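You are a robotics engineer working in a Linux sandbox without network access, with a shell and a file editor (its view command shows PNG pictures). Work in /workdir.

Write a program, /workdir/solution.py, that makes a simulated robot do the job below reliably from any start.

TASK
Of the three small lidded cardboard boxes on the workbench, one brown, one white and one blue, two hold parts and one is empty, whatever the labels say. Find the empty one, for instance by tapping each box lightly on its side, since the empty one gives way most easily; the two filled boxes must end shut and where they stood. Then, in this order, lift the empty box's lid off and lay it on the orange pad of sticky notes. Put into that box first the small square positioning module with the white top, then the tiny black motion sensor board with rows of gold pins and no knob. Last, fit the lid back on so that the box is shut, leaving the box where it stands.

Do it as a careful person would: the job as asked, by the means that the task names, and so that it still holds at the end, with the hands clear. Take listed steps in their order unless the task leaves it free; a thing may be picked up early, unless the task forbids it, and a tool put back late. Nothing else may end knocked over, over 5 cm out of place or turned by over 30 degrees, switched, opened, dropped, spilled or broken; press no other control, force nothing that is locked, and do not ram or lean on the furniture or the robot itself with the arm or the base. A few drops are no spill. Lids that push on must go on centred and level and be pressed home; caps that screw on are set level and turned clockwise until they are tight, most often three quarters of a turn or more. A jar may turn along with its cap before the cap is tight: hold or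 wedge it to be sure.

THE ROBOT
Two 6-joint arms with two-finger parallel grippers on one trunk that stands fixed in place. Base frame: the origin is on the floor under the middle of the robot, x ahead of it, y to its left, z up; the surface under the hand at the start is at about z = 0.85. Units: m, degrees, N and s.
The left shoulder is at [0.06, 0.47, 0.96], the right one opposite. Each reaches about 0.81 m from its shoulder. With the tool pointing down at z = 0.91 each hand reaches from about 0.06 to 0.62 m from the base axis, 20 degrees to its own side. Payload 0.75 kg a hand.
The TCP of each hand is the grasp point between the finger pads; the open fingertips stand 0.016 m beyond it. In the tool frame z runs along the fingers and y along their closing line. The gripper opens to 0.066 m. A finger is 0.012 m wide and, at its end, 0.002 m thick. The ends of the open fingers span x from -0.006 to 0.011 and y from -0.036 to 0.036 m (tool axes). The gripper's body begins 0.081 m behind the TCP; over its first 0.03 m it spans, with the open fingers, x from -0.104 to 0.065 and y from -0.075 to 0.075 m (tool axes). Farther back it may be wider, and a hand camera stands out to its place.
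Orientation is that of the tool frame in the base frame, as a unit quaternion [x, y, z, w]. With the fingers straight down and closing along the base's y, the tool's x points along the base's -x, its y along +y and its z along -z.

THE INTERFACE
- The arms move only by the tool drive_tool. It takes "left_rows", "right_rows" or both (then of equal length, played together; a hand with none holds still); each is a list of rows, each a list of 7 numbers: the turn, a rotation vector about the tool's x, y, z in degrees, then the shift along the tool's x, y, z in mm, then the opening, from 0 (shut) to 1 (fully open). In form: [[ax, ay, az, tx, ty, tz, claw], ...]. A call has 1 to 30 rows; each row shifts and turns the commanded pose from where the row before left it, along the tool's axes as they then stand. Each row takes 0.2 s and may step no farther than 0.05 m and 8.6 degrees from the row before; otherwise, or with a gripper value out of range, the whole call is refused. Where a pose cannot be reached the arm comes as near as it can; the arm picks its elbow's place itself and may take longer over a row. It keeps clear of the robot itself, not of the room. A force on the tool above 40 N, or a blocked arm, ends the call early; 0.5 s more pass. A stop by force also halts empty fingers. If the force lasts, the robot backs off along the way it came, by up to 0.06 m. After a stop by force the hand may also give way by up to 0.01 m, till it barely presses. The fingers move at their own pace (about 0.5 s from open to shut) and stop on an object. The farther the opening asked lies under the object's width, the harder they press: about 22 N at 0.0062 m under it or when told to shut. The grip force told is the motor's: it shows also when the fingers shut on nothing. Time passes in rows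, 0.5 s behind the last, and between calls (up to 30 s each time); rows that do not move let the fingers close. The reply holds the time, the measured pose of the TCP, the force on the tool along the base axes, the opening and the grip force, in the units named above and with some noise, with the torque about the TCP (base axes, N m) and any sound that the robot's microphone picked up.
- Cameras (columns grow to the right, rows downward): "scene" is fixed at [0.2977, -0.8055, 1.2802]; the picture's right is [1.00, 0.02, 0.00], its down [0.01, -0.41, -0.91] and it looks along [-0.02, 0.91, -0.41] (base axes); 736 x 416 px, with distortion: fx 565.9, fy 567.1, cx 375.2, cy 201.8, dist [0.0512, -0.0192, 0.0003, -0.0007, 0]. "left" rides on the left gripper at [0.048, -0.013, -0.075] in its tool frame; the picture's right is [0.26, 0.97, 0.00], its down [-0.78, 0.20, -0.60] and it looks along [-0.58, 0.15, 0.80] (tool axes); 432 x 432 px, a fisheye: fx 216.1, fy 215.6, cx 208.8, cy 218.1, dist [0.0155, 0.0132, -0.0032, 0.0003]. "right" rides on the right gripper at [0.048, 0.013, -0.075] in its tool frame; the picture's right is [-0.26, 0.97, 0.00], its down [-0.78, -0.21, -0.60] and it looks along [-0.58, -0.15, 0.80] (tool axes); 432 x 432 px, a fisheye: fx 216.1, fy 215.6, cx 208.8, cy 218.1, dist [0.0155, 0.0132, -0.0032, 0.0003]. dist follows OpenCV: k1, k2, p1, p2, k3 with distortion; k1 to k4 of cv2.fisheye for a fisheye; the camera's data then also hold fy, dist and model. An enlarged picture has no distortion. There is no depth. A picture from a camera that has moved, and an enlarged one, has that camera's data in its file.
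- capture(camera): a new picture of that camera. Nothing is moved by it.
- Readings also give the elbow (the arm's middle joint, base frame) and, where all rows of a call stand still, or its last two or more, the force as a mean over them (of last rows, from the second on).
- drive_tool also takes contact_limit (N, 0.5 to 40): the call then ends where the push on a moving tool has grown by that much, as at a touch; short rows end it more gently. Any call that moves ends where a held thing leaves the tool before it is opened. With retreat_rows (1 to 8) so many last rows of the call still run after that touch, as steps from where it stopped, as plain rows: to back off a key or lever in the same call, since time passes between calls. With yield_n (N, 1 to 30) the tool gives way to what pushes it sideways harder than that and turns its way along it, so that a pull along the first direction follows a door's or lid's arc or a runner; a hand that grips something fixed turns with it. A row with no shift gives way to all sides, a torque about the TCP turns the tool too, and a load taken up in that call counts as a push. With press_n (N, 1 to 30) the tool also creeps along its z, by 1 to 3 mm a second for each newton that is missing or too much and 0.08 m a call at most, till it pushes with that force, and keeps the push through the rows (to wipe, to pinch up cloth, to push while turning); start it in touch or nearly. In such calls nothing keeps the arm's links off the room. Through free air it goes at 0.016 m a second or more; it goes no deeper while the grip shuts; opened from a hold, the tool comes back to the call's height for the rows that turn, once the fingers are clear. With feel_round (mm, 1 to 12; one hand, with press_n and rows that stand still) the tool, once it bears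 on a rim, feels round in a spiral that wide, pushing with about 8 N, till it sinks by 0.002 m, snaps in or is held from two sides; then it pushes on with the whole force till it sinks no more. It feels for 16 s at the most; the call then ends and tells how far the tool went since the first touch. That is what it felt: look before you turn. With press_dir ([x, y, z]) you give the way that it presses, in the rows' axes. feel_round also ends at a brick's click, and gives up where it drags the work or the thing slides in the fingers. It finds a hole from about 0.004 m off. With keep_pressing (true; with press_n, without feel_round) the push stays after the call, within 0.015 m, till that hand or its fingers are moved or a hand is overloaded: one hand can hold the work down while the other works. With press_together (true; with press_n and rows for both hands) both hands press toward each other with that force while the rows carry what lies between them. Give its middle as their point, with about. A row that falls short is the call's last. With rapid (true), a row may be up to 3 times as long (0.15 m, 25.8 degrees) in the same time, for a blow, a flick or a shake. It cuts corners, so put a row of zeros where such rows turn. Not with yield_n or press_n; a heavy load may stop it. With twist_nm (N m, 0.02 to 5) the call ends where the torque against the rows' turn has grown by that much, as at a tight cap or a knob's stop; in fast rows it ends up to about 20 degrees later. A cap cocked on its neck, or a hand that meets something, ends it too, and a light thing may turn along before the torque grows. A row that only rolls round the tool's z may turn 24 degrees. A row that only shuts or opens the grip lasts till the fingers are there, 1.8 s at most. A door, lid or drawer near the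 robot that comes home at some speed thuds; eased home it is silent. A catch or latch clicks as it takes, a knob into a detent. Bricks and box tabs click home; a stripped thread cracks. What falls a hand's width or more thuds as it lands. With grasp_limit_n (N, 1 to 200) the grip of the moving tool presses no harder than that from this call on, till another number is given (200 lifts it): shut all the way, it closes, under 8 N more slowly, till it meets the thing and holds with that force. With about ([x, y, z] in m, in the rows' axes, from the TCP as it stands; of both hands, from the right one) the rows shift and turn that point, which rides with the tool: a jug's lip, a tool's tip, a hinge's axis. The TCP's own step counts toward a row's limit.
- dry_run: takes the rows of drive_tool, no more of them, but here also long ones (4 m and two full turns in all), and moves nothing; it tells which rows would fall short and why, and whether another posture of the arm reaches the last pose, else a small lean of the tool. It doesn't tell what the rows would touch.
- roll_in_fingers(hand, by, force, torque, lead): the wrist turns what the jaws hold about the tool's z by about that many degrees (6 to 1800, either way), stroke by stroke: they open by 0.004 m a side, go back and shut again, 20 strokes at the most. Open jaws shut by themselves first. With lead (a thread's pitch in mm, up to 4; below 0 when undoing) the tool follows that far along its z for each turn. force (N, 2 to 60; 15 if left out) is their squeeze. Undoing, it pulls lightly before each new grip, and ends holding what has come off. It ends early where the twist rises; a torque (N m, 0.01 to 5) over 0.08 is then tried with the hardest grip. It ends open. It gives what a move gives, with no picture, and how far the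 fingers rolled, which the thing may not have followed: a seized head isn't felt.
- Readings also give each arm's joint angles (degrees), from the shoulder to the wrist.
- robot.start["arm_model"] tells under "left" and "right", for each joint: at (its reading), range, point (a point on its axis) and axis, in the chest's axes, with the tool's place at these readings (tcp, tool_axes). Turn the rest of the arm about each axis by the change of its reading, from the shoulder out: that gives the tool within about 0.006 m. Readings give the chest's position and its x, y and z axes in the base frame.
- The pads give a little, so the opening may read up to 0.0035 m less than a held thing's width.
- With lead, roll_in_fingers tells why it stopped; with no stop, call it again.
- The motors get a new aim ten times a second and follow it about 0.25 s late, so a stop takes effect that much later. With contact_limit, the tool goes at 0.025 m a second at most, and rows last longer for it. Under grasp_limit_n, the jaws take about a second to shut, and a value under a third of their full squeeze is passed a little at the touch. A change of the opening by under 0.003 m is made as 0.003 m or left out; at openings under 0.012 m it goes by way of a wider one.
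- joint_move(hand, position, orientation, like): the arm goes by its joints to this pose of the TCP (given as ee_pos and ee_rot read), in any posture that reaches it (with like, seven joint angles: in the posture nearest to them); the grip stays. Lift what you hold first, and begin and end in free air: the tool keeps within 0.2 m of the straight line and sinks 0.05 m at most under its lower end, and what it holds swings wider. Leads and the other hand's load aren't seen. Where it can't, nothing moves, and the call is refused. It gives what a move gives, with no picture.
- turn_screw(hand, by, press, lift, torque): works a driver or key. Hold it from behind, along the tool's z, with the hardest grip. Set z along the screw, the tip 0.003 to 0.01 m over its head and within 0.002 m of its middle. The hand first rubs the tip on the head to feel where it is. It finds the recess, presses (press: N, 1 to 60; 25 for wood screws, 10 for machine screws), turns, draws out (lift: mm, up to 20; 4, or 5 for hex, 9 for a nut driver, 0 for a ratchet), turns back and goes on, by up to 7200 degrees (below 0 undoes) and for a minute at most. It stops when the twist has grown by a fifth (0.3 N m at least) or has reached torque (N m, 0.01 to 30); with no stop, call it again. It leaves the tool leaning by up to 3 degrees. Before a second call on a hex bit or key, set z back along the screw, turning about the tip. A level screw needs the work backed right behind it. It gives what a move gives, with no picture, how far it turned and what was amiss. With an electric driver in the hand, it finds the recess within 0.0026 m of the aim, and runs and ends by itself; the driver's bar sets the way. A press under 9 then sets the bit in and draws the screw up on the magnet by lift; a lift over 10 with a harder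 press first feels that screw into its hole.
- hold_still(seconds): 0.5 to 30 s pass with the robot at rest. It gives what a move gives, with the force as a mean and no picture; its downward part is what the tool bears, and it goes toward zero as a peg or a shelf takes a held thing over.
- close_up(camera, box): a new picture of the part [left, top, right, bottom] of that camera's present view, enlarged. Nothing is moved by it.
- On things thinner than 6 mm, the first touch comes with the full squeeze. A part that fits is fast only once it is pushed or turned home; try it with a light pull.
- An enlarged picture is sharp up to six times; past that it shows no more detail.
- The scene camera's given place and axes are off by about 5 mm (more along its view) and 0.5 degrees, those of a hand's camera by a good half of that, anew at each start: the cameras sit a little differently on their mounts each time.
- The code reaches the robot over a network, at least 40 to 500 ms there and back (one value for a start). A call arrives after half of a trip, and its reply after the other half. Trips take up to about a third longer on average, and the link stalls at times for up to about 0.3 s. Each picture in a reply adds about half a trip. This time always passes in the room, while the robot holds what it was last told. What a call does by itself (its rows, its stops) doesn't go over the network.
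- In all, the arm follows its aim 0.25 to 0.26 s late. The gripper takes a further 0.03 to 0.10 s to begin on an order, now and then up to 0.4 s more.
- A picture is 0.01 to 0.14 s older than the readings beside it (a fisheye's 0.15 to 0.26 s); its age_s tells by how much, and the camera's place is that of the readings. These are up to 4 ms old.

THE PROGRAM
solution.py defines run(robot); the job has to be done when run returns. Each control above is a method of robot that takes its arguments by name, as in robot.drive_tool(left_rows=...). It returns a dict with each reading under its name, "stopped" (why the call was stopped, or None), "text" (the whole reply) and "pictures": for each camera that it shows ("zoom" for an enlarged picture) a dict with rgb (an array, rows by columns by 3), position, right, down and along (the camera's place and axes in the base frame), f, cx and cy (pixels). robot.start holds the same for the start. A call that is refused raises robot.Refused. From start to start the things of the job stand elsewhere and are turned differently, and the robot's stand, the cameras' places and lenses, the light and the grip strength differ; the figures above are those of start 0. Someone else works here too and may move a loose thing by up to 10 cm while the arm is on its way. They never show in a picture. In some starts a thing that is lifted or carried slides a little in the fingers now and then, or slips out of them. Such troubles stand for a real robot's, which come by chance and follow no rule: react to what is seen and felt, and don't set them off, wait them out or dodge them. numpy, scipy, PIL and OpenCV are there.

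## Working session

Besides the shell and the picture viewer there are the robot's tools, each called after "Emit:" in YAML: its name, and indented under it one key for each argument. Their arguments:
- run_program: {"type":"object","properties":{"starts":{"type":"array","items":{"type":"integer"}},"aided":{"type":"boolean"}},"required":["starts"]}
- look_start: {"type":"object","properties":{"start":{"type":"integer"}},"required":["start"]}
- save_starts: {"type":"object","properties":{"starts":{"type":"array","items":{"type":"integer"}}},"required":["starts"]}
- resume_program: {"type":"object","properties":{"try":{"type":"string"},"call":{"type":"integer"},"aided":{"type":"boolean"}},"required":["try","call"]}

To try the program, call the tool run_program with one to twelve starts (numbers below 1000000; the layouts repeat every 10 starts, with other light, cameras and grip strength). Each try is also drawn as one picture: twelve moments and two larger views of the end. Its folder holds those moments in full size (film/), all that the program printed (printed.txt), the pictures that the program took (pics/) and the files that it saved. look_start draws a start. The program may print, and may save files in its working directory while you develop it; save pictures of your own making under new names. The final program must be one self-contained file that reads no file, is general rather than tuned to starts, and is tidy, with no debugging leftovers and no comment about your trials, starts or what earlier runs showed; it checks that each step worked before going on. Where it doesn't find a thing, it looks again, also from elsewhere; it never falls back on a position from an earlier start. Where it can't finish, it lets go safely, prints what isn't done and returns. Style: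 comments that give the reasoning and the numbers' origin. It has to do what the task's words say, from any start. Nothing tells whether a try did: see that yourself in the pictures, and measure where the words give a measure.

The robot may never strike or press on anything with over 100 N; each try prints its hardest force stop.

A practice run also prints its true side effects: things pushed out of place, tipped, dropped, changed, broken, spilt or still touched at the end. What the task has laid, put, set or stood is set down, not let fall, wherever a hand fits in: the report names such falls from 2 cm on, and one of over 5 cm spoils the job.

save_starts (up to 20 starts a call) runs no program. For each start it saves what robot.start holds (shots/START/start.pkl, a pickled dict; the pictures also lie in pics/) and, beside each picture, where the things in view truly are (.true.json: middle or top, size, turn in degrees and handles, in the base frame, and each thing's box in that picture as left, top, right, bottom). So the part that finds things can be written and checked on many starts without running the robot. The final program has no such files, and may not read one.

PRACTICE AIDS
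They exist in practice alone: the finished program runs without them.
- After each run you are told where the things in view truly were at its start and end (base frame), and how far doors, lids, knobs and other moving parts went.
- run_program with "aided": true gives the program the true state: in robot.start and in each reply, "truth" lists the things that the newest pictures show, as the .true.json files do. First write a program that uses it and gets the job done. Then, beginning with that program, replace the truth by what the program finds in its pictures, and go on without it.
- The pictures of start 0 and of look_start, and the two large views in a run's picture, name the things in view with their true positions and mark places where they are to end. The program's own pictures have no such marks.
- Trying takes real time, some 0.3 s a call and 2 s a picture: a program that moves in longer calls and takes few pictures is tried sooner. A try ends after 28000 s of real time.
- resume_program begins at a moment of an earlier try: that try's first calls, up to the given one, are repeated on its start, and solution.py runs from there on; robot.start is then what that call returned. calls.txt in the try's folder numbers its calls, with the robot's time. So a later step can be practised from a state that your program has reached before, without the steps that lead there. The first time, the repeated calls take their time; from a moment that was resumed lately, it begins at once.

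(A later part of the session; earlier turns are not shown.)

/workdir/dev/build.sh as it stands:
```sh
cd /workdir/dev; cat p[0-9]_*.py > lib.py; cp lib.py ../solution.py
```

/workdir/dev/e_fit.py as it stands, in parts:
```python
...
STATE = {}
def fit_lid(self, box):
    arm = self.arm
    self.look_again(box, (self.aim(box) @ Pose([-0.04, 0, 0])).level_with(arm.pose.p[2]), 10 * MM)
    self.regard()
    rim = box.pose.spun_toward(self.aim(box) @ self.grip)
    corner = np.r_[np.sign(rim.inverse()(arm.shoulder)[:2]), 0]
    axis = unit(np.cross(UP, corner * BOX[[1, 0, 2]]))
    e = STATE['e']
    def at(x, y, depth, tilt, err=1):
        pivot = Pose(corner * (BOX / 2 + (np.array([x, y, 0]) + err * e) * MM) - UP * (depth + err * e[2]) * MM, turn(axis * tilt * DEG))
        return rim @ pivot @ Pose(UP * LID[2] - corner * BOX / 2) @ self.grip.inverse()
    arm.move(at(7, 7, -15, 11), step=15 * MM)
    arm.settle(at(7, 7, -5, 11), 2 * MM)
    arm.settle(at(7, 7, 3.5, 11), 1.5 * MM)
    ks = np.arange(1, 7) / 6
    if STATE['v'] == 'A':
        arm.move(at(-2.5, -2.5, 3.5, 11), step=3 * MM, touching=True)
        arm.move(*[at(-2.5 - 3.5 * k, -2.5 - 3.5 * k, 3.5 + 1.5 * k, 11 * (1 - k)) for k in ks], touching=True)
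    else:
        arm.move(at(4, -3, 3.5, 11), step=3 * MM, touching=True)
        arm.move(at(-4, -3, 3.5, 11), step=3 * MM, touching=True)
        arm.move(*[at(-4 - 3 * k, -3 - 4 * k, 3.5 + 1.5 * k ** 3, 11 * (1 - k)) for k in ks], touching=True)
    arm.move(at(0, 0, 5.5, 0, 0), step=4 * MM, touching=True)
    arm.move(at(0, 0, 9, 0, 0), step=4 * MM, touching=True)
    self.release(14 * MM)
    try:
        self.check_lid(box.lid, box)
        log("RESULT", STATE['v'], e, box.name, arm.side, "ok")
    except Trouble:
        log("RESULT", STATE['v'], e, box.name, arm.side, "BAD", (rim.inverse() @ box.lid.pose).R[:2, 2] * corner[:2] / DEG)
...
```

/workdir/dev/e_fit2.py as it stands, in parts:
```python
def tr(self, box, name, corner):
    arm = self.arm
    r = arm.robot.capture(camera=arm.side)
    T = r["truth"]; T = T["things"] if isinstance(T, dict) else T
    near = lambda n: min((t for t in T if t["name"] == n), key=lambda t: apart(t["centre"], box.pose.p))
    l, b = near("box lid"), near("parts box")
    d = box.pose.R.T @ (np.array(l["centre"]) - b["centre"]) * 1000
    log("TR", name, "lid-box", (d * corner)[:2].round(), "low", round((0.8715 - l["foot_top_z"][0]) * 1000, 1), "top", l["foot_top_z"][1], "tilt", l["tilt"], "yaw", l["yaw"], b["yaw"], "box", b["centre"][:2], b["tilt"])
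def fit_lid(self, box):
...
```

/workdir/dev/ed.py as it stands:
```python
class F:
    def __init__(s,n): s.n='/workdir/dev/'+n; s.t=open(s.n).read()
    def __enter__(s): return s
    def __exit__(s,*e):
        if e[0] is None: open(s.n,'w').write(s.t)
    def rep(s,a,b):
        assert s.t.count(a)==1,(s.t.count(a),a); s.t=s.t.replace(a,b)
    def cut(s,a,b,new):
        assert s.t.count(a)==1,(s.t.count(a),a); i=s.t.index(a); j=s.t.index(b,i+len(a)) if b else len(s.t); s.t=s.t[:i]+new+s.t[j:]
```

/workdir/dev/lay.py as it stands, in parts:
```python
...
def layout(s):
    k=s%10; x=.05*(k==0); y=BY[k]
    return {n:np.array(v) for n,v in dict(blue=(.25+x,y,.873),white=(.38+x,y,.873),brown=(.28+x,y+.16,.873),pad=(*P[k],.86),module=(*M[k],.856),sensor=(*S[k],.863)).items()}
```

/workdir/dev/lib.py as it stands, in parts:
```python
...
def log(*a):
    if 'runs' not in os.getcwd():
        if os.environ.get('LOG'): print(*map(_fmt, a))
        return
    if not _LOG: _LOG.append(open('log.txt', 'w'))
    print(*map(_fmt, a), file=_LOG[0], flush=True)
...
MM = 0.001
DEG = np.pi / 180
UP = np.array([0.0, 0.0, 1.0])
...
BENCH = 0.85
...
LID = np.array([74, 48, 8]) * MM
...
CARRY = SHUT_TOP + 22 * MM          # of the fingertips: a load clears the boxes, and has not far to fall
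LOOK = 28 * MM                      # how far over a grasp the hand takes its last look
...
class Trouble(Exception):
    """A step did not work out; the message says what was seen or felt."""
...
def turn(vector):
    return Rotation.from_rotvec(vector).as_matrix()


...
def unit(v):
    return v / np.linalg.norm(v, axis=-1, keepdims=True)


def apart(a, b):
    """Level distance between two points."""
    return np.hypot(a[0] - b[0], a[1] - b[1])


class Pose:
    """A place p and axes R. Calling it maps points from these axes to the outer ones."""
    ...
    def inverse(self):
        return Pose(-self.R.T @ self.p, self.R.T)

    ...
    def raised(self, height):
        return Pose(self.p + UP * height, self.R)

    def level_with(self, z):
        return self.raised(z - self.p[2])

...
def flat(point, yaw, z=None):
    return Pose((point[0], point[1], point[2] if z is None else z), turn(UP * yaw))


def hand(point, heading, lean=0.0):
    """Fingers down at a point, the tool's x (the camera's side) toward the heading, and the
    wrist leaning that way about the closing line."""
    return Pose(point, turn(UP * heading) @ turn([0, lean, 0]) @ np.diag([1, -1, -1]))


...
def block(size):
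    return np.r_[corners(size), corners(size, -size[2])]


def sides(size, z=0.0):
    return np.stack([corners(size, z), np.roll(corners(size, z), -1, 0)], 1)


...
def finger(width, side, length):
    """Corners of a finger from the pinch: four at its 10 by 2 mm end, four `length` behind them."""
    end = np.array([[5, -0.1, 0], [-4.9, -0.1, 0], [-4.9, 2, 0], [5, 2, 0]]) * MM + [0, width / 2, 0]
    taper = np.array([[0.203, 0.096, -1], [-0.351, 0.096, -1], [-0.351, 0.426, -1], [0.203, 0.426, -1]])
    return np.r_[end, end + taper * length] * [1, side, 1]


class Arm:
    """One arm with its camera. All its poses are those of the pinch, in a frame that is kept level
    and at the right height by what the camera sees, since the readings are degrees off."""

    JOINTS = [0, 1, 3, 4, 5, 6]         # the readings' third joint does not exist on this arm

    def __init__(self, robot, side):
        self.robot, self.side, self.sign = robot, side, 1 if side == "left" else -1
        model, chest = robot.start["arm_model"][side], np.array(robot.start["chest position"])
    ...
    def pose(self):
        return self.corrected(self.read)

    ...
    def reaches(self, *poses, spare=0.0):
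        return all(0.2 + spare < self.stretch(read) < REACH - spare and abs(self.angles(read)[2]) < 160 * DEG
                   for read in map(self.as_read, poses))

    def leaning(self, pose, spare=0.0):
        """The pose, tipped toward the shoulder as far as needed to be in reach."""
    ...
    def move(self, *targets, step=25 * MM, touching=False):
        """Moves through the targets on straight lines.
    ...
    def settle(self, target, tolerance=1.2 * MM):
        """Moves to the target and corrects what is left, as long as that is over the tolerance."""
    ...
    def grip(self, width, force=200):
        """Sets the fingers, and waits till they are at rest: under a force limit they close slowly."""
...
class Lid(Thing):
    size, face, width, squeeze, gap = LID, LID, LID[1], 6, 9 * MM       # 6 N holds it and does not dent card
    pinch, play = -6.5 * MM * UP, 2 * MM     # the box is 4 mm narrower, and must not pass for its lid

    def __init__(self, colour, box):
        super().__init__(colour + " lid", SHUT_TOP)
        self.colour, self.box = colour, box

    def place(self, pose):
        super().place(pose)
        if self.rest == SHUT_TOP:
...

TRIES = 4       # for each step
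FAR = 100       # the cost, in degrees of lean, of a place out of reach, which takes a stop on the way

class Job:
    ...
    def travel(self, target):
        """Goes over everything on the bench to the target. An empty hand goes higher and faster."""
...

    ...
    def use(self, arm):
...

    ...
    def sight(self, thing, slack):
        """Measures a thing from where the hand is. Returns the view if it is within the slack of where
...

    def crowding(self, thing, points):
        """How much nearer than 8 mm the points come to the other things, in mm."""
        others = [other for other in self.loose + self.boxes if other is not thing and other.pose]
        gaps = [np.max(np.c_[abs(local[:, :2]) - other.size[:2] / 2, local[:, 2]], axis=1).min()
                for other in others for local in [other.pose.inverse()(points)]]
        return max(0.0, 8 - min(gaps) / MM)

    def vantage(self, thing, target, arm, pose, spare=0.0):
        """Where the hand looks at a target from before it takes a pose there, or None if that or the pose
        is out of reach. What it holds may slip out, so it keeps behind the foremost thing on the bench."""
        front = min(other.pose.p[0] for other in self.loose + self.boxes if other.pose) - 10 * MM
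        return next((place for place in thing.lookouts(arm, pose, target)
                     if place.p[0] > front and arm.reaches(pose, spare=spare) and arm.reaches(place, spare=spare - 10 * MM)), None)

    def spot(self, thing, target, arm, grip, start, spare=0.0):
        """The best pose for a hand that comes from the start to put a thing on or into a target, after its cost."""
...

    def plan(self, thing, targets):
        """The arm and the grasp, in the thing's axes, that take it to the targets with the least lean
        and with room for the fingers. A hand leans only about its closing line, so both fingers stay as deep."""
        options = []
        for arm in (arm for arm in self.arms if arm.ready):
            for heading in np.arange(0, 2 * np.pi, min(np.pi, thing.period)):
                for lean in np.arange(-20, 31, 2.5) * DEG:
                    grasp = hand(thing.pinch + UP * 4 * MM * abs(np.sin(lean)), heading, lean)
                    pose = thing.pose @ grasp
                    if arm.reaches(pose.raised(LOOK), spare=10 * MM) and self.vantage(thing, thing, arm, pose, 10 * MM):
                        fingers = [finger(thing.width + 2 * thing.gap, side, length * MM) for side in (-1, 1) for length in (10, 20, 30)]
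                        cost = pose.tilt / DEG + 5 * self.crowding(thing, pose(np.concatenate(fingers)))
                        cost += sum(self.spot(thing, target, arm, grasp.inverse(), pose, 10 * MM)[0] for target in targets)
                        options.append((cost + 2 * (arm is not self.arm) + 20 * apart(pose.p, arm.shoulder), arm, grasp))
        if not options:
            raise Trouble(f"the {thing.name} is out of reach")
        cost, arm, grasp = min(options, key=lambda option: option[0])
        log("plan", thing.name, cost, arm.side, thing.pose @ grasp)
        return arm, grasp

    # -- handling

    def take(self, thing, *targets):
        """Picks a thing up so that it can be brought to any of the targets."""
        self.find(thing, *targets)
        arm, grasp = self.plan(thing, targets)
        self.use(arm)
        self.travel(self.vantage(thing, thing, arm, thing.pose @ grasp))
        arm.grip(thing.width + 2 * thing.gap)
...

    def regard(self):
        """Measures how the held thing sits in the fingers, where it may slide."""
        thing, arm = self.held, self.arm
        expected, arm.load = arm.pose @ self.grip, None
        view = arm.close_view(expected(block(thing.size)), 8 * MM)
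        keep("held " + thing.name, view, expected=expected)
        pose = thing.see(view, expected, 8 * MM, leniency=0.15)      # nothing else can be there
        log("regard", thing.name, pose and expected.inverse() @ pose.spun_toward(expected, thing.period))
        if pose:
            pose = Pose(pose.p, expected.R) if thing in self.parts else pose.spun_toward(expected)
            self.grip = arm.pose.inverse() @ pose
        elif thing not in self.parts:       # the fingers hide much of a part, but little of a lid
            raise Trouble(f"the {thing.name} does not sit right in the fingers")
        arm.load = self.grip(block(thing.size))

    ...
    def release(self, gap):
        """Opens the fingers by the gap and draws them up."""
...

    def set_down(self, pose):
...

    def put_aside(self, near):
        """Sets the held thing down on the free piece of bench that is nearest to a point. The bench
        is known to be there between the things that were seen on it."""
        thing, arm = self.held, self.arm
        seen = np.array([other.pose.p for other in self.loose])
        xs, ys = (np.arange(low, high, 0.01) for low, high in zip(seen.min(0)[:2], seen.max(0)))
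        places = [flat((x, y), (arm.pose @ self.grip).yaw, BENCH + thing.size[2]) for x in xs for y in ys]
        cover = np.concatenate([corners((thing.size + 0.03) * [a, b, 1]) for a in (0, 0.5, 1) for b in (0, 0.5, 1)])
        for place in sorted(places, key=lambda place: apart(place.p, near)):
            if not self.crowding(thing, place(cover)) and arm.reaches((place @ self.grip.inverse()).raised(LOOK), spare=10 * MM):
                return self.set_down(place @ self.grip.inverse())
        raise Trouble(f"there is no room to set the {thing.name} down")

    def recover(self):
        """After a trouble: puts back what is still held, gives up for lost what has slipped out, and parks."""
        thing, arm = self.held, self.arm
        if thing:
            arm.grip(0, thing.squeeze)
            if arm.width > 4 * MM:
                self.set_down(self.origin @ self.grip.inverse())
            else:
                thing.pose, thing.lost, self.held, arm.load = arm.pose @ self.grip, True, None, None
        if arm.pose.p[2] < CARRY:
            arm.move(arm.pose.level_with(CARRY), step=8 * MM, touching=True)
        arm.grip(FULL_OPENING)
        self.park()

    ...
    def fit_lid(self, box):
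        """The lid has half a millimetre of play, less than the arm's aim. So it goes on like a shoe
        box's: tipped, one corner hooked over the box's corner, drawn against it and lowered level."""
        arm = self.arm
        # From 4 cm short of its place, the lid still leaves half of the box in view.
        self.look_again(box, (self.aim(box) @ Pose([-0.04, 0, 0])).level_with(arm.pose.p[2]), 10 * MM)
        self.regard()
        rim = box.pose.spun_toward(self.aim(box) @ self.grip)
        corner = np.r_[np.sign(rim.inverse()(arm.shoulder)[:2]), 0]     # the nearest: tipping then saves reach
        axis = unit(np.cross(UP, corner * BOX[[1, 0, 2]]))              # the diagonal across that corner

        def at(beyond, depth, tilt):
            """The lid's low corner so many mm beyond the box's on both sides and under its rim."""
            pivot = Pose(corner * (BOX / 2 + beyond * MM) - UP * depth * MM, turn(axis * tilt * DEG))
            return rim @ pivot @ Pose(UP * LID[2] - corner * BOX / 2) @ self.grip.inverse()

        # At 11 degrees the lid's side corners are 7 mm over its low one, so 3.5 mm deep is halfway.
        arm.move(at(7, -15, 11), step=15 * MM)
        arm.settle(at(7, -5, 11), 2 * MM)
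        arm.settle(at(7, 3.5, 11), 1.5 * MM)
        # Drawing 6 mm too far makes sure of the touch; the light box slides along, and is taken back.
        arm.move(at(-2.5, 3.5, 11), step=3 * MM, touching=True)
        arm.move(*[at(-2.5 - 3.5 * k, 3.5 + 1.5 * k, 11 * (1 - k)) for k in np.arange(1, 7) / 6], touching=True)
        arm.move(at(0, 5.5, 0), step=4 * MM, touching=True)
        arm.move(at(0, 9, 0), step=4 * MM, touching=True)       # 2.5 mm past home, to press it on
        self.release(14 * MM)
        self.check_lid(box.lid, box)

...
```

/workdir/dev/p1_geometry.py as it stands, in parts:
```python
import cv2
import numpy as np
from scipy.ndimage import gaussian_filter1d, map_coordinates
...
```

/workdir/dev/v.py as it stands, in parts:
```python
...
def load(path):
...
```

Emit:
run_program:
  starts: [2]
  aided: true

```text
start 2: the program crashed; ended at 190 s after 103 calls; force stops 0; side effects: parts box lid is still touched; picture: runs/028_start2/film.png
truly, at the start (base frame, m): box lid middle [0.38, -0.039, 0.869], turned -90.0 degrees; sticky notes middle [0.312, -0.309, 0.855], turned 141.0 degrees; positioning module middle [0.434, -0.06, 0.853], turned 85.0 degrees; parts box middle [0.38, -0.039, 0.861], turned -90.0 degrees; motion sensor board middle [0.426, -0.271, 0.856], turned 142.0 degrees; box lid middle [0.28, 0.121, 0.869], turned -90.0 degrees; box lid middle [0.25, -0.039, 0.869], turned -90.0 degrees; parts box middle [0.28, 0.121, 0.861], turned -90.0 degrees; parts box middle [0.25, -0.039, 0.861], turned -90.0 degrees; soldering iron middle [0.629, -0.425, 0.891], turned 0.0 degrees; header board middle [0.63, -0.295, 0.858], turned -90.0 degrees; encoder knob middle [0.509, 0.019, 0.875],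 turned to 0.0 degrees (shut 0.0, open 360.0); black lead middle [0.499, -0.033, 0.864]; rotary encoder middle [0.513, 0.019, 0.859], turned -87.0 degrees; display module middle [0.513, 0.066, 0.854], turned -88.0 degrees; servo plug middle [0.573, -0.186, 0.853], turned 0.0 degrees
truly, at the end (base frame, m): 
truly, parts that move: encoder knob turns from 0 (shut) to 360 (open) degrees: 0 at the start, 0 to 0 on the way, 0 at the end; servo tester switch turns from -12 (shut) to 12 (open) degrees: -12 at the start, -12 to -12 on the way, -12 at the end; servo tester dial turns from -90 (shut) to 90 (open) degrees: 0 at the start, 0 to 0 on the way, 0 at the end; meter dial turns from -60 (shut) to 60 (open) degrees: -60 at the start, -60 to -60 on the way, -60 at the end; solder spool turns from 0 (shut) to 360 (open) degrees: -0 at the start, -0 to -0 on the way, -0 at the end
Traceback (most recent call last):
  File "solution.py", line 1318, in run
    job.attempt(job.shut, box)
    ~~~~~~~~~~~^^^^^^^^^^^^^^^
  File "solution.py", line 1243, in attempt
    return step(*things)
  File "solution.py", line 1234, in shut
    self.fit_lid(box)
    ~~~~~~~~~~~~^^^^^
  File "solution.py", line 1297, in fit_lid
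    arm.move(at(4, -3, 3.5, 11), step=3 * MM, touching=True); tr(self, box, "y    ", corner)
                                                              ~~^^^^^^^^^^^^^^^^^^^^^^^^^^^^
  File "solution.py", line 1280, in tr
    l, b = near("box lid"), near("parts box")
           ~~~~^^^^^^^^^^^
  File "solution.py", line 1279, in <lambda>
    near = lambda n: min((t for t in T if t["name"] == n), key=lambda t: apart(t["centre"], box.pose.p))
                     ~~~^^^^^^^^^^^^^^^^^^^^^^^^^^^^^^^^^^^^^^^^^^^^^^^^^^^^^^^^^^^^^^^^^^^^^^^^^^^^^^^^
ValueError: min() iterable argument is empty
```

```bash
cd /workdir; grep -E '^(TR|RESULT)' runs/028_start2*/log.txt | cut -c1-130
```

```text
TR down  lid-box [9. 7.] low 7.50 top 0.89 tilt 11 yaw -90.00 -90.00 box [0.38, -0.039] 0
```

```bash
cd /workdir/dev; python3 - <<'EOF'
s=open('e_fit2.py').read()
s=s.replace('capture(camera=arm.side)','capture(camera="scene")').replace('key=lambda t: apart(t["centre"], box.pose.p))','key=lambda t: apart(t["centre"], box.pose.p), default=None)')
s=s.replace('    d = box.pose.R.T','    if not l or not b: return log("TR", name, "unseen", l and l["foot_top_z"])\n    d = box.pose.R.T')
s=s.replace('log("TR", name, "lid-box"','log("TR", name, "think", round((box.pose.p[2] - (arm.pose @ self.grip)(block(LID))[:, 2].min()) * 1000, 1), "lid-box"')
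open('e_fit2.py','w').write(s)
EOF
cat lib.py e_fit2.py > ../solution.py
```

```text
(no output)
```

Emit:
run_program:
  starts: [2]
  aided: true

```text
start 2: the program ran to its end; ended at 565 s after 305 calls; force stops 0; side effects: parts box lid was pushed out of place; picture: runs/029_start2/film.png
truly, at the start (base frame, m): box lid middle [0.38, -0.039, 0.869], turned -90.0 degrees; sticky notes middle [0.312, -0.309, 0.855], turned 141.0 degrees; positioning module middle [0.434, -0.06, 0.853], turned 85.0 degrees; parts box middle [0.38, -0.039, 0.861], turned -90.0 degrees; motion sensor board middle [0.426, -0.271, 0.856], turned 142.0 degrees; box lid middle [0.28, 0.121, 0.869], turned -90.0 degrees; box lid middle [0.25, -0.039, 0.869], turned -90.0 degrees; parts box middle [0.28, 0.121, 0.861], turned -90.0 degrees; parts box middle [0.25, -0.039, 0.861], turned -90.0 degrees; soldering iron middle [0.629, -0.425, 0.891], turned 0.0 degrees; header board middle [0.63, -0.295, 0.858], turned -90.0 degrees; encoder knob middle [0.509, 0.019, 0.875], turned to 0.0 degrees (shut 0.0, open 360.0); black lead middle [0.499, -0.033, 0.864]; rotary encoder middle [0.513, 0.019, 0.859], turned -87.0 degrees; display module middle [0.513, 0.066, 0.854], turned -88.0 degrees; servo plug middle [0.573, -0.186, 0.853], turned 0.0 degrees
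truly, at the end (base frame, m): box lid middle [0.388, -0.035, 0.872], turned -90.0 degrees; sticky notes middle [0.312, -0.309, 0.855], turned 141.0 degrees; positioning module middle [0.428, -0.03, 0.853], turned 88.0 degrees; parts box middle [0.389, -0.03, 0.861], turned -90.0 degrees; motion sensor board middle [0.426, -0.271, 0.856], turned 142.0 degrees; probe lead middle [0.542, 0.524, 0.857]; brass tip cleaner middle [0.56, -0.51, 0.863], turned -90.0 degrees; solder wire middle [0.538, -0.602, 0.876]; iron cord middle [0.551, -0.582, 0.857]; solder spool middle [0.57, -0.605, 0.888], turned to -0.0 degrees (shut 0.0, open 360.0); soldering iron middle [0.629, -0.425, 0.891], turned 0.0 degrees; box lid middle [0.28, 0.121, 0.869], turned -90.0 degrees; parts box middle [0.28, 0.121, 0.861], turned -90.0 degrees; solder reel stand middle [0.57, -0.605, 0.874], turned -90.0 degrees; probe lead middle [0.61, 0.495, 0.86]; test probe middle [0.615, 0.365, 0.857], turned -90.0 degrees
truly, parts that move: encoder knob turns from 0 (shut) to 360 (open) degrees: 0 at the start, 0 to 0 on the way, 0 at the end; servo tester switch turns from -12 (shut) to 12 (open) degrees: -12 at the start, -12 to -12 on the way, -12 at the end; servo tester dial turns from -90 (shut) to 90 (open) degrees: 0 at the start, 0 to 0 on the way, 0 at the end; meter dial turns from -60 (shut) to 60 (open) degrees: -60 at the start, -60 to -60 on the way, -60 at the end; solder spool turns from 0 (shut) to 360 (open) degrees: -0 at the start, -0 to -0 on the way, -0 at the end
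```

```bash
cd /workdir; grep -E '^(TR|RESULT)' runs/029_start2*/log.txt | cut -c1-130
```

```text
TR down  think 6.30 lid-box [9. 8.] low 6.50 top 0.89 tilt 11 yaw -90.00 -90.00 box [0.382, -0.038] 0
TR y     unseen None
TR x     unseen None
TR level unseen None
TR level unseen None
RESULT ok white box
TR down  think 5.50 lid-box [9. 7.] low 6.50 top 0.89 tilt 11 yaw -90.00 -90.00 box [0.25, -0.038] 0
TR y     think 5.70 lid-box [6. 1.] low 6.50 top 0.89 tilt 11 yaw -90.00 -91.00 box [0.253, -0.038] 0
TR x     think 5.30 lid-box [6. 1.] low 5.50 top 0.89 tilt 11 yaw -90.00 -91.00 box [0.254, -0.031] 0
TR level think 4.30 lid-box [6. 1.] low 6.50 top 0.88 tilt 7 yaw -90.00 -91.00 box [0.256, -0.028] 0
TR level think 3.60 lid-box [ 5. -0.] low 7.50 top 0.88 tilt 6 yaw -90.00 -91.00 box [0.257, -0.026] 0
RESULT BAD blue box [6.7 0.3]
TR down  think 6.00 lid-box [9. 8.] low 6.50 top 0.89 tilt 11 yaw -90.00 -90.00 box [0.384, -0.037] 0
TR y     unseen None
TR x     unseen None
TR level unseen None
TR level unseen None
RESULT ok white box
TR down  think 6.00 lid-box [9. 9.] low 6.50 top 0.89 tilt 11 yaw 89.00 -91.00 box [0.252, -0.033] 0
TR y     think 5.50 lid-box [6. 1.] low 6.50 top 0.89 tilt 11 yaw 89.00 -91.00 box [0.255, -0.032] 0
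TR x     think 5.70 lid-box [1. 1.] low 6.50 top 0.89 tilt 11 yaw 89.00 -91.00 box [0.255, -0.029] 0
TR level think 3.50 lid-box [ 0. -0.] low 4.50 top 0.89 tilt 6 yaw 89.00 -91.00 box [0.257, -0.027] 2
TR level think 3.60 lid-box [ 1. -1.] low 6.50 top 0.88 tilt 6 yaw 89.00 -91.00 box [0.259, -0.024] 0
RESULT BAD blue box [5.7 0.5]
TR down  think 4.30 lid-box [9. 8.] low 4.50 top 0.89 tilt 11 yaw -90.00 -90.00 box [0.386, -0.036] 0
TR y     unseen None
TR x     unseen None
TR level unseen None
TR level unseen None
RESULT BAD white box [3.9 0.1]
TR down  think 5.40 lid-box [7. 8.] low 5.50 top 0.89 tilt 11 yaw 89.00 -92.00 box [0.255, -0.027] 0
TR y     think 7.40 lid-box [7. 6.] low 8.50 top 0.89 tilt 11 yaw 89.00 -93.00 box [0.261, -0.025] 0
TR x     think 7.10 lid-box [6. 5.] low 7.50 top 0.89 tilt 11 yaw 89.00 -93.00 box [0.261, -0.018] 0
TR level think 4.00 lid-box [6. 6.] low 4.50 top 0.88 tilt 6 yaw 88.00 -93.00 box [0.264, -0.016] 0
TR level think 2.20 lid-box [6. 5.] low 2.50 top 0.88 tilt 3 yaw 88.00 -93.00 box [0.266, -0.013] 0
RESULT BAD blue box [5.4 9.5]
```

```bash
cd /workdir/dev
cat > x.py <<'EOF'
from ed import F
with F('p4_find.py') as f:
    f.rep("pinch, play = -6.5 * MM * UP, 2 * MM     # the box is 4 mm narrower, and must not pass for its lid",
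          "pinch, play = -6.5 * MM * UP, MM     # a box's wall that is caught with it adds 1.5 mm to the grip")
with F('p5_job.py') as f:
    f.cut('    def crowding(','    def vantage(','''    def clearance(self, thing, points):
        """How far the points stay from the other things; below 0 within them. Height counts fivefold,
        since the fingertips pass only 1.5 mm over what a lid lies on."""
        others = [other for other in self.loose + self.boxes if other is not thing and other.pose and not other.lost]
        return min(np.c_[abs(local[:, :2]) - other.size[:2] / 2, 5 * local[:, 2]].max(1).min()
                   for other in others for local in [other.pose.inverse()(points)])

    def is_free(self, thing, place):
        """Whether there is room for the thing and the fingers at a place. The bench is known to be
        there between the things that were seen on it."""
        seen = np.array([other.pose.p[:2] for other in self.loose + self.boxes if other.pose])
        return (all(seen.min(0) <= place.p[:2]) and all(place.p[:2] <= seen.max(0) + 10 * MM)
                and self.clearance(thing, footprint(place, thing.size)) > 25 * MM)

''')
    f.cut('''                        fingers = [finger(thing.width + 2''','        if not options:','''                        room = self.clearance(thing, pose(fingers(thing.width + 2 * thing.gap)))
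                        cost = pose.tilt / DEG + 5 * max(0, 8 - room / MM) + FAR * (room < ROOM)
                        cost += sum(self.spot(thing, target, arm, grasp.inverse(), pose, 10 * MM)[0] for target in targets)
                        options.append((cost + 2 * (arm is not self.arm) + 20 * apart(pose.p, arm.shoulder), arm, grasp, room))
''')
    f.cut('        cost, arm, grasp = min(options','    # -- handling','''        cost, arm, grasp, room = min(options, key=lambda option: option[0])
        log("plan", thing.name, cost, arm.side, thing.pose @ grasp, room / MM)
        if room < ROOM or abs(thing.pose.R[2, 1]) > np.sin(12 * DEG):   # beyond that the lower finger meets the bench
            self.push_clear(thing)
            raise Trouble(f"the fingers had no room at the {thing.name}, so it was pushed clear")
        return arm, grasp

    def pushes(self, thing):
        """The ways to push a thing to a free place, the shortest first, as an arm and its first and last pose."""
        body = thing.pose(block(thing.size))
        here = flat(thing.pose.p, thing.pose.yaw, max(BENCH, body[:, 2].min() - 2 * MM) + 3 * MM)
        tight = min(self.clearance(thing, footprint(here, thing.size)), 5 * MM) - 2 * MM
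        for length in np.arange(20, 91, 10) * MM:
            for heading in here.yaw + np.array([0, 4, 8, 12, 1, 3, 5, 7, 9, 11, 13, 15, 2, 6, 10, 14]) * np.pi / 8:
                way = turn(UP * heading)[:, 0]
                places = [Pose(here.p + way * along, here.R) for along in np.linspace(0, length, 6)]
                if not self.is_free(thing, places[-1]) or any(self.clearance(thing, footprint(place, thing.size)) < tight for place in places):
                    continue
                behind = ((body - here.p) @ way).min() - 5 * MM      # half a fingertip
                for arm, spin in ((arm, spin) for arm in self.arms if arm.ready for spin in (0, np.pi)):
                    poses = [hand(here.p + way * (behind + along), heading + spin) for along in np.linspace(-8 * MM, length, 6)]
                    poses = [arm.leaning(pose, 15 * MM) for pose in poses]
                    if (arm.reaches(*poses) and poses[0].tilt < 20 * DEG and
                            all(self.clearance(thing, pose(fingers(thing.width / 2))) > MM for pose in poses)):
                        yield arm, poses[0], poses[-1]

''')
    f.rep('''    def regard(self):''','''    def push_clear(self, thing):
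        """Pushes a thing away from what it lies against or leans on, with the fingers apart so that it goes straight."""
        arm, first, last = next(self.pushes(thing), (None, None, None))
        if arm is None:
            raise Trouble(f"there is no way to get at the {thing.name}")
        log("push", thing.name, arm.side, first, last)
        self.use(arm)
        before = thing.pose
        self.travel(first.level_with(CARRY + 15 * MM))
        arm.grip(thing.width / 2)
        self.sight(thing, 20 * MM)
        first, last = (Pose(pose.p + (thing.pose.p - before.p) * [1, 1, 0], pose.R) for pose in (first, last))
        arm.settle(first.raised(20 * MM), 2 * MM)
        arm.settle(first, 1.5 * MM)
        thing.pose, thing.rest, thing.lost = Pose(thing.pose.p + last.p - first.p, thing.pose.R), None, True
        arm.move(last, step=5 * MM, touching=True)
        arm.move(Pose(last.p + 5 * MM * unit(first.p - last.p), last.R), touching=True)

    def regard(self):''')
    f.cut('    def put_aside(','    def recover(','''    def put_aside(self, near):
        """Sets the held thing down on the free piece of bench that is nearest to a point."""
        thing, arm = self.held, self.arm
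        shifts = [(x, y, 0) for x in np.arange(-0.2, 0.2, 0.01) for y in np.arange(-0.4, 0.4, 0.01)]
        for shift in sorted(shifts, key=np.linalg.norm):
            place = flat(near + shift, (arm.pose @ self.grip).yaw, BENCH + thing.size[2])
            if self.is_free(thing, place) and arm.reaches((place @ self.grip.inverse()).raised(LOOK), spare=10 * MM):
                return self.set_down(place @ self.grip.inverse())
        raise Trouble(f"there is no room to set the {thing.name} down")

''')
    f.rep('TRIES = 4       # for each step\n','TRIES = 8       # for each step\nROOM = 3 * MM   # the least that the fingers keep from other things\n')
with F('p1_geometry.py') as f:
    f.rep('def sides(','''def footprint(pose, size):
    """Points all over the bench under a thing."""
    grid = np.stack(np.meshgrid(*[np.linspace(-0.5, 0.5, 7)] * 2, 0), -1).reshape(-1, 3)
    return flat(pose.p, pose.yaw, BENCH)(grid * size)


def sides(''')
with F('p3_arm.py') as f:
    f.rep('class Arm:','''def fingers(width):
    """Points along the edges of both fingers, up to over a box's height."""
    return np.concatenate([finger(width, side, length * MM) for side in (-1, 1) for length in range(5, 31, 5)])


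class Arm:''')
EOF
python3 x.py; sh build.sh; python3 - <<'EOF'
s=open('e_fit.py').read()
i=s.index("    arm.move(at(7, 7, -15"); j=s.index("    arm.move(at(0, 0, 5.5")
s=s[:i]+'''    arm.move(at(6, 6, -15, 13), step=15 * MM)
    arm.settle(at(6, 6, -5, 13), 2 * MM)
    arm.settle(at(6, 6, 2.4, 13))
    ks = np.arange(1, 7) / 6
    if STATE['v'] == 'A':
        arm.settle(at(1, 1, 2.4, 13))
        arm.settle(at(-3, -3, 2.4, 13))
    else:
        arm.settle(at(3, -3, 2.4, 13))
        arm.settle(at(-3, -3, 2.4, 13))
    arm.move(*[at(-3 - 4 * k, -3 - 4 * k, 2.4 + 2 * k ** 3, 13 * (1 - k)) for k in ks], touching=True)
'''+s[j:]
open('e_fit.py','w').write(s)
EOF
cat lib.py e_fit.py > ../solution.py; python3 -c "import lib"
```

```text
(no output)
```

Emit:
run_program:
  starts: [7,2,4]

```text
start 7: the program ran to its end; ended at 1663 s after 860 calls; force stops 0; side effects: parts box lid was pushed out of place; picture: runs/030_start7/film.png
truly, at the start (base frame, m): box lid middle [0.38, 0.237, 0.869], turned -90.0 degrees; sticky notes middle [0.238, -0.037, 0.855], turned -9.0 degrees; positioning module middle [0.447, 0.289, 0.853], turned 129.0 degrees; parts box middle [0.38, 0.237, 0.861], turned -90.0 degrees; motion sensor board middle [0.431, 0.107, 0.856], turned -39.0 degrees; brass tip cleaner middle [0.56, -0.51, 0.863], turned -90.0 degrees; solder wire middle [0.538, -0.602, 0.876]; iron cord middle [0.552, -0.582, 0.857]; solder spool middle [0.57, -0.605, 0.888], turned to -0.0 degrees (shut 0.0, open 360.0); soldering iron middle [0.629, -0.425, 0.891], turned 0.0 degrees; box lid middle [0.28, 0.397, 0.869], turned -90.0 degrees; solder reel stand middle [0.57, -0.605, 0.874], turned -90.0 degrees; parts box middle [0.28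, 0.397, 0.861], turned -90.0 degrees; box lid middle [0.25, 0.237, 0.869], turned -90.0 degrees; iron rest middle [0.657, -0.425, 0.876], turned -90.0 degrees; parts box middle [0.25, 0.237, 0.861], turned -90.0 degrees
truly, at the end (base frame, m): box lid middle [0.395, 0.223, 0.869], turned -86.0 degrees; sticky notes middle [0.238, -0.037, 0.855], turned -9.0 degrees; positioning module middle [0.447, 0.289, 0.853], turned 129.0 degrees; parts box middle [0.396, 0.222, 0.861], turned -86.0 degrees; motion sensor board middle [0.431, 0.107, 0.856], turned -39.0 degrees; cement resistor middle [0.285, 0.394, 0.856], turned -86.0 degrees; parts box middle [0.298, 0.39, 0.861], turned -86.0 degrees; cement resistor middle [0.299, 0.387, 0.856], turned -86.0 degrees; cement resistor middle [0.311, 0.391, 0.856], turned -86.0 degrees; box lid middle [0.339, 0.369, 0.866], turned -88.0 degrees; box lid middle [0.265, 0.22, 0.869], turned -86.0 degrees; parts box middle [0.266, 0.219, 0.861], turned -86.0 degrees; probe lead middle [0.542, 0.524, 0.857]; brass tip cleaner middle [0.56, -0.51, 0.863], turned -90.0 degrees; solder wire middle [0.538, -0.602, 0.876]; iron cord middle [0.552, -0.582, 0.857]
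truly, parts that move: solder spool turns from 0 (shut) to 360 (open) degrees: -0 at the start, -0 to -0 on the way, -0 at the end; servo tester switch turns from -12 (shut) to 12 (open) degrees: -12 at the start, -12 to -12 on the way, -12 at the end; servo tester dial turns from -90 (shut) to 90 (open) degrees: 0 at the start, 0 to 0 on the way, 0 at the end; encoder knob turns from 0 (shut) to 360 (open) degrees: 0 at the start, 0 to 0 on the way, 0 at the end
Trouble: the left arm was stopped: stopped in row 6 (left hand): the held thing left the tool; the commanded pose is now the measured one.
Trouble: the left arm was stopped: stopped in row 7 (left hand): the held thing left the tool; the commanded pose is now the measured one.
Trouble: there is no way to get at the brown lid.
Trouble: there is no way to get at the brown lid.
Trouble: there is no way to get at the brown lid.
Trouble: there is no way to get at the brown lid.
Trouble: there is no way to get at the brown lid.
Trouble: there is no way to get at the brown lid.
Trouble: there is no way to get at the brown lid.
gave up no success in 8 tries

start 2: the program ran to its end; ended at 1692 s after 877 calls; force stops 0; side effects: none; picture: runs/030_start2/film.png
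truly, at the start (base frame, m): box lid middle [0.38, -0.039, 0.869], turned -90.0 degrees; sticky notes middle [0.312, -0.309, 0.855], turned 141.0 degrees; positioning module middle [0.434, -0.06, 0.853], turned 85.0 degrees; parts box middle [0.38, -0.039, 0.861], turned -90.0 degrees; motion sensor board middle [0.426, -0.271, 0.856], turned 142.0 degrees; box lid middle [0.28, 0.121, 0.869], turned -90.0 degrees; box lid middle [0.25, -0.039, 0.869], turned -90.0 degrees; parts box middle [0.28, 0.121, 0.861], turned -90.0 degrees; parts box middle [0.25, -0.039, 0.861], turned -90.0 degrees; soldering iron middle [0.629, -0.425, 0.891], turned 0.0 degrees; header board middle [0.63, -0.295, 0.858], turned -90.0 degrees; encoder knob middle [0.509, 0.019, 0.875], turned to 0.0 degrees (shut 0.0, open 360.0); black lead middle [0.499, -0.033, 0.864]; rotary encoder middle [0.513, 0.019, 0.859], turned -87.0 degrees; display module middle [0.513, 0.066, 0.854], turned -88.0 degrees; servo plug middle [0.573, -0.186, 0.853], turned 0.0 degrees
truly, at the end (base frame, m): box lid middle [0.389, -0.034, 0.869], turned -90.0 degrees; sticky notes middle [0.312, -0.309, 0.855], turned 141.0 degrees; positioning module middle [0.434, -0.06, 0.853], turned 85.0 degrees; parts box middle [0.39, -0.033, 0.861], turned -90.0 degrees; motion sensor board middle [0.426, -0.271, 0.856], turned 142.0 degrees; probe lead middle [0.542, 0.524, 0.857]; brass tip cleaner middle [0.56, -0.51, 0.863], turned -90.0 degrees; iron cord middle [0.551, -0.582, 0.857]; solder spool middle [0.57, -0.605, 0.888], turned to -0.0 degrees (shut 0.0, open 360.0); soldering iron middle [0.629, -0.425, 0.891], turned 0.0 degrees; box lid middle [0.282, 0.112, 0.869], turned -87.0 degrees;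 solder reel stand middle [0.57, -0.605, 0.874], turned -90.0 degrees; probe lead middle [0.61, 0.495, 0.86]; parts box middle [0.283, 0.111, 0.861], turned -87.0 degrees; test probe middle [0.615, 0.365, 0.857], turned -90.0 degrees; red lead middle [0.503, 0.145, 0.865]
truly, parts that move: encoder knob turns from 0 (shut) to 360 (open) degrees: 0 at the start, 0 to 0 on the way, 0 at the end; servo tester switch turns from -12 (shut) to 12 (open) degrees: -12 at the start, -12 to -12 on the way, -12 at the end; servo tester dial turns from -90 (shut) to 90 (open) degrees: 0 at the start, 0 to 0 on the way, 0 at the end; meter dial turns from -60 (shut) to 60 (open) degrees: -60 at the start, -60 to -60 on the way, -60 at the end; solder spool turns from 0 (shut) to 360 (open) degrees: -0 at the start, -0 to -0 on the way, -0 at the end

start 4: the program ran to its end; ended at 1803 s after 854 calls; force stops 0; side effects: none; picture: runs/030_start4/film.png
truly, at the start (base frame, m): 
truly, at the end (base frame, m): box lid middle [0.381, 0.104, 0.869], turned -94.0 degrees; sticky notes middle [0.315, -0.007, 0.855], turned -66.0 degrees; positioning module middle [0.406, 0.225, 0.853], turned 170.0 degrees; parts box middle [0.382, 0.103, 0.861], turned -94.0 degrees; motion sensor board middle [0.399, -0.03, 0.856], turned -120.0 degrees; box lid middle [0.287, 0.263, 0.869], turned -93.0 degrees; cement resistor middle [0.275, 0.269, 0.856], turned -93.0 degrees; parts box middle [0.288, 0.263, 0.861], turned -93.0 degrees; probe lead middle [0.542, 0.424, 0.857]; brass tip cleaner middle [0.56, -0.61, 0.863], turned -90.0 degrees; soldering iron middle [0.629, -0.525, 0.891], turned 0.0 degrees; probe lead middle [0.61, 0.395, 0.86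]; servo plug middle [0.573, -0.286, 0.853], turned 0.0 degrees; box lid middle [0.255, 0.098, 0.869], turned -94.0 degrees; solder wire middle [0.538, -0.702, 0.876]; header board middle [0.63, -0.395, 0.858], turned -90.0 degrees
truly, parts that move: encoder knob turns from 0 (shut) to 360 (open) degrees: 0 at the start, 0 to 0 on the way, 0 at the end
Trouble: the left arm was stopped: stopped in row 7 (left hand): the held thing left the tool; the commanded pose is now the measured one.
Trouble: the left arm was stopped: stopped in row 5 (left hand): the held thing left the tool; the commanded pose is now the measured one.
```

```bash
cd /workdir; for s in 7 2 4; do grep RESULT runs/030_start$s/log.txt | cut -c8- | grep BAD; grep RESULT runs/030_start$s/log.txt | awk '{print $2}' | sort | uniq -c | tr '\n' ' '; echo; done
```

```text
A [0.6 2.  0.8] white box left BAD [5.3 0.1]
B [ 0.1 -0.2  1.3] blue box left BAD [-0.7  8.9]
B [ 0.6  0.1 -0. ] brown box left BAD [ 5.1 -0.3]
A [-1.5 -0.7 -1.5] blue box left BAD [ 5.1 -0.3]
     11 A      11 B 
     12 A      12 B 
B [ 2.4 -0.7  1.4] blue box left BAD [ 5.3 -0.2]
     12 A      12 B 
```

```bash
cd /workdir/dev; grep -v -e '^    ' -e guesses -e miss ../runs/030_start7*/log.txt | grep -A14 'stopped in row 7' | grep -v None | cut -c1-140
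cat > x.py <<'EOF'
from ed import F
with F('p5_job.py') as f:
    f.cut('        # At 11 degrees','        self.release(14','''        # Under 1 mm deep the corner does not hook; from 6 mm the lid rests on the rim and drags the box
        # along. The depth is kept between, where it truly is about a millimetre more than reckoned.
        arm.move(at(6, -15, 13), step=15 * MM)
        arm.settle(at(6, -5, 13), 2 * MM)
        for beyond in (6, 1, -3):
            arm.settle(at(beyond, 2.4, 13))
        # Drawing too far makes sure of the touch; the light box slides along, and is taken back.
        arm.move(*[at(-3 - 4 * k, 2.4 + 2 * k ** 3, 13 * (1 - k)) for k in np.arange(1, 7) / 6], touching=True)
        arm.move(at(1, 5.5, 0), step=4 * MM, touching=True)
        arm.move(at(1, 9, 0), step=4 * MM, touching=True)       # 2.5 mm past home, to press it on
''')
    f.cut('        """Whether there is room for the thing','    def vantage','''        """Whether there is room for the thing and the fingers at a place. The bench is known to be there
        between the things that were seen on it, and is taken to go on for 10 cm to either side."""
        seen = np.array([other.pose.p[:2] for other in self.loose + self.boxes if other.pose])
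        return (all(seen.min(0) - [0, 0.1] <= place.p[:2]) and all(place.p[:2] <= seen.max(0) + [0.01, 0.1])
                and self.clearance(thing, footprint(place, thing.size)) > 20 * MM)

''')
EOF
python3 x.py; sh build.sh; cat > t16.py <<'EOF'
# offline: fallen lids around the white box -> grasp / push / no way
from lib import *; from lay import layout; import pickle,time,sys,collections
class R:
    def __init__(s,n): s.start=pickle.load(open(f'/workdir/shots/{n}/start.pkl','rb'))
PY={0:30,1:10,2:141,3:-22,4:-66,5:20,6:40,7:-9,8:60,9:-57}
def make(n):
    j=Job(R(n)); L=layout(n)
    for a in j.arms: a.ready=True
    for b in j.boxes: b.lid.place(flat(L[b.name.split()[0]],np.pi/2))
    j.pad.place(flat(L['pad'],PY[n%10]*DEG))
    for p,k in zip(j.parts,('module','sensor')): p.place(flat(L[k],n*1.1))
    return j
if __name__=='__main__':
  rng=np.random.default_rng(0); C=collections.Counter(); T=0
  for k in range(120):
    j=make(k%10); box=j.boxes[0]; t=box.lid if sys.argv[1]=='lid' else j.parts[k%2]; t.rest=None
    a=rng.uniform(0,7); yaw=np.pi/2+rng.normal()*(.3 if k%2 else 1.5)
    want=rng.uniform(-8 if t is box.lid else 0,15)*MM
    for d in np.arange(0.02,.15,.002):
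        pose=flat(box.pose.p+d*np.array([np.cos(a),np.sin(a),0]),yaw,BENCH+t.size[2])
        if j.clearance(t,footprint(pose,t.size))>want: break
    if d>.1: continue
    t.pose=pose
    if sys.argv[1]=='lid' and k%4<2:
        for p in j.parts: p.lost=True
    def pc(t):
        r=next(j.pushes(t),None)
        if not r: print('none',k%10,t.name,(box.pose.inverse()@pose).p[:2]*1000,round(yaw/DEG-90),round(want*1000)); raise Trouble('none')
        raise Trouble('push')
    j.push_clear=pc; t0=time.time()
    try: j.plan(t,[box]); C['grasp']+=1
    except Trouble as e: C[str(e)]+=1
    T=max(T,time.time()-t0)
  print(C,T)
EOF
python3 t16.py lid; python3 t16.py part
```

```text
TROUBLE the left arm was stopped: stopped in row 7 (left hand): the held thing left the tool; the commanded pose is now the measured one
STEP shut brown box 1613.00
  view 224 wide
  view 225 scan brown lid
  view 226 scan brown lid
  view 227 scan brown lid
  note brown lid <[341.3 370.1 869.5] yaw 92.3 tilt [29.3  1.1]> left level [-2.5  0.7] rise -0.91
plan brown lid 38.28 left <[338.  370.  863.9] yaw 92.3 tilt [-29.3  -1.1]> 42.74
TROUBLE there is no way to get at the brown lid
STEP shut brown box 1626.10
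plan brown lid 38.28 left <[338.  370.  863.9] yaw 92.3 tilt [-29.3  -1.1]> 42.74
TROUBLE there is no way to get at the brown lid
STEP shut brown box 1640.40
none 3 white lid [ 12.4 -46.4] -11 -8
none 9 white lid [-32.6 -38. ] -20 -7
none 0 white lid [ 12.  -56.7] 145 -8
none 3 white lid [-27.1 -46.7] -23 -3
none 7 white lid [  9.1 -45.1] -10 -8
none 9 white lid [ 21.4 -43. ] 24 -6
none 7 white lid [-51.   31.6] 21 -5
none 8 white lid [16.9 55.5] 32 -7
none 6 white lid [ -5.9 -51.7] 7 0
none 9 white lid [ 26.4 -58.3] -3 9
none 0 white lid [-13.3 -50.3] -166 -5
none 3 white lid [-55.1  43.1] 24 4
none 1 white lid [27.2 68.8] 40 3
none 4 white lid [-10.8 -52.9] -7 3
none 1 white lid [ 33.4 -49.9] 18 2
none 4 white lid [-15.5 -64.2] 39 -1
none 5 white lid [-47.4 -36.8] -9 -6
none 7 white lid [ 8.5 59.4] 13 5
none 9 white lid [-32.6 -57.4] 10 5
none 2 white lid [ 34.6 -41.4] -174 -4
none 0 white lid [-24.9  52.4] 36 -4
none 8 white lid [  1.6 -64. ] -131 -3
Counter({'grasp': 42, 'none': 22, 'push': 15, 'the white lid is out of reach': 1}) 0.24073433876037598
none 3 motion sensor board [  9.9 -36.7] -11 0
none 9 motion sensor board [-31.2 -36.4] -20 1
none 0 positioning module [  8.7 -41.1] 145 0
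none 3 motion sensor board [-24.1 -41.5] -23 3
none 7 motion sensor board [  7.1 -35.3] -10 0
none 9 motion sensor board [ 19.6 -39.4] 24 1
none 2 positioning module [ -2.8 -41.9] -66 2
none 8 positioning module [12.3 40.2] 32 1
none 0 positioning module [  2.8 -39.9] -69 1
none 3 motion sensor board [ 17.8 -40.2] -2 6
none 0 positioning module [-10.7 -40.6] -166 2
none 9 motion sensor board [ 23.3 -42. ] -8 6
none 0 positioning module [ 19.6 -41.6] -41 1
none 2 positioning module [ 22.1 -44.9] 151 6
none 0 positioning module [ 13.9 -48. ] -108 9
none 2 positioning module [ 32.1 -38.4] -174 3
none 3 motion sensor board [17.1 40.5] 0 7
none 1 motion sensor board [ -4.4 -43.8] -5 8
none 2 positioning module [54.  -0.7] 55 0
none 8 positioning module [  1.1 -44. ] -131 4
Counter({'grasp': 66, 'push': 23, 'none': 20}) 0.5824739933013916
```

```bash
cd /workdir/dev; cat > x.py <<'EOF'
from ed import F
with F('p5_job.py') as f:
    f.cut('''        return (all(seen.min(0) - [0, 0.1]''','    def vantage','''        return (all(seen.min(0) - [0, 0.1] <= place.p[:2]) and all(place.p[:2] <= seen.max(0) + [0.01, 0.1])
                and self.clearance(thing, footprint(place, thing.size)) > 8 * MM
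                and self.clearance(thing, footprint(place, np.array([0.03, thing.width + 0.04, 0]))) > 8 * MM)

''')
    f.cut('    def pushes(','    # -- handling','''    def pushes(self, thing):
        """The ways to push a thing to a free place: their cost, the arm, and its first and last pose."""
        body = thing.pose(block(thing.size))
        here = flat(thing.pose.p, thing.pose.yaw, max(BENCH, body[:, 2].min() - 2 * MM) + 3 * MM)
        tight = min(self.clearance(thing, footprint(here, thing.size)), 2 * MM) - 4 * MM
        for heading in here.yaw + np.arange(24) * 15 * DEG:
            way, across = turn(UP * heading).T[:2]
            for length in np.arange(10, 131, 10) * MM:
                place = Pose(here.p + way * length, here.R)
                free = self.is_free(thing, place)
                if free or self.clearance(thing, footprint(place, thing.size)) < tight:
                    break
            behind = ((body - here.p) @ way).min() - 3 * MM
            for arm, aside, spin in product(self.arms, np.array([0, -0.3, 0.3]) * thing.width, (-np.pi / 2, np.pi / 2)):
                if free and arm.ready:
                    poses = [arm.leaning(hand(here.p + way * (behind + along) + across * aside, heading + spin), 10 * MM)
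                             for along in np.linspace(-8 * MM, length, 6)]
                    room = min(self.clearance(thing, pose(fingers(0))) for pose in poses)
                    if arm.reaches(*poses) and room > -3 * MM:      # the fingers' slanting sides may graze a rim
                        cost = length / MM + 3 * abs(aside) / MM + poses[0].tilt / DEG + 10 * max(0, 5 - room / MM)
                        yield cost + 15 * abs(np.sin(2 * (heading - here.yaw))), arm, poses[0], poses[-1]

''')
    f.rep('''        """Pushes a thing away from what it lies against or leans on, with the fingers apart so that it goes straight."""
        arm, first, last = next(self.pushes(thing), (None, None, None))
''','''        """Pushes a thing away from what it lies against or leans on, with the tips of the shut fingers."""
        _, arm, first, last = min(self.pushes(thing), key=lambda push: push[0], default=(None,) * 4)
''')
    f.rep('''        arm.grip(thing.width / 2)
        self.sight(thing, 20 * MM)
''','''        self.sight(thing, 20 * MM)
        arm.grip(0, thing.squeeze)
''')
with F('p1_geometry.py') as f:
    f.rep('import cv2\n','from itertools import product\n\nimport cv2\n')
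EOF
python3 x.py; sh build.sh; python3 t16.py lid; python3 t16.py part
```

```text
none 1 white lid [27.2 68.8] 40 3
none 1 white lid [ 33.4 -49.9] 18 2
none 8 white lid [  1.6 -64. ] -131 -3
Counter({'grasp': 42, 'push': 34, 'none': 3, 'the white lid is out of reach': 1}) 0.11711525917053223
Counter({'grasp': 66, 'push': 43}) 0.43308186531066895
```

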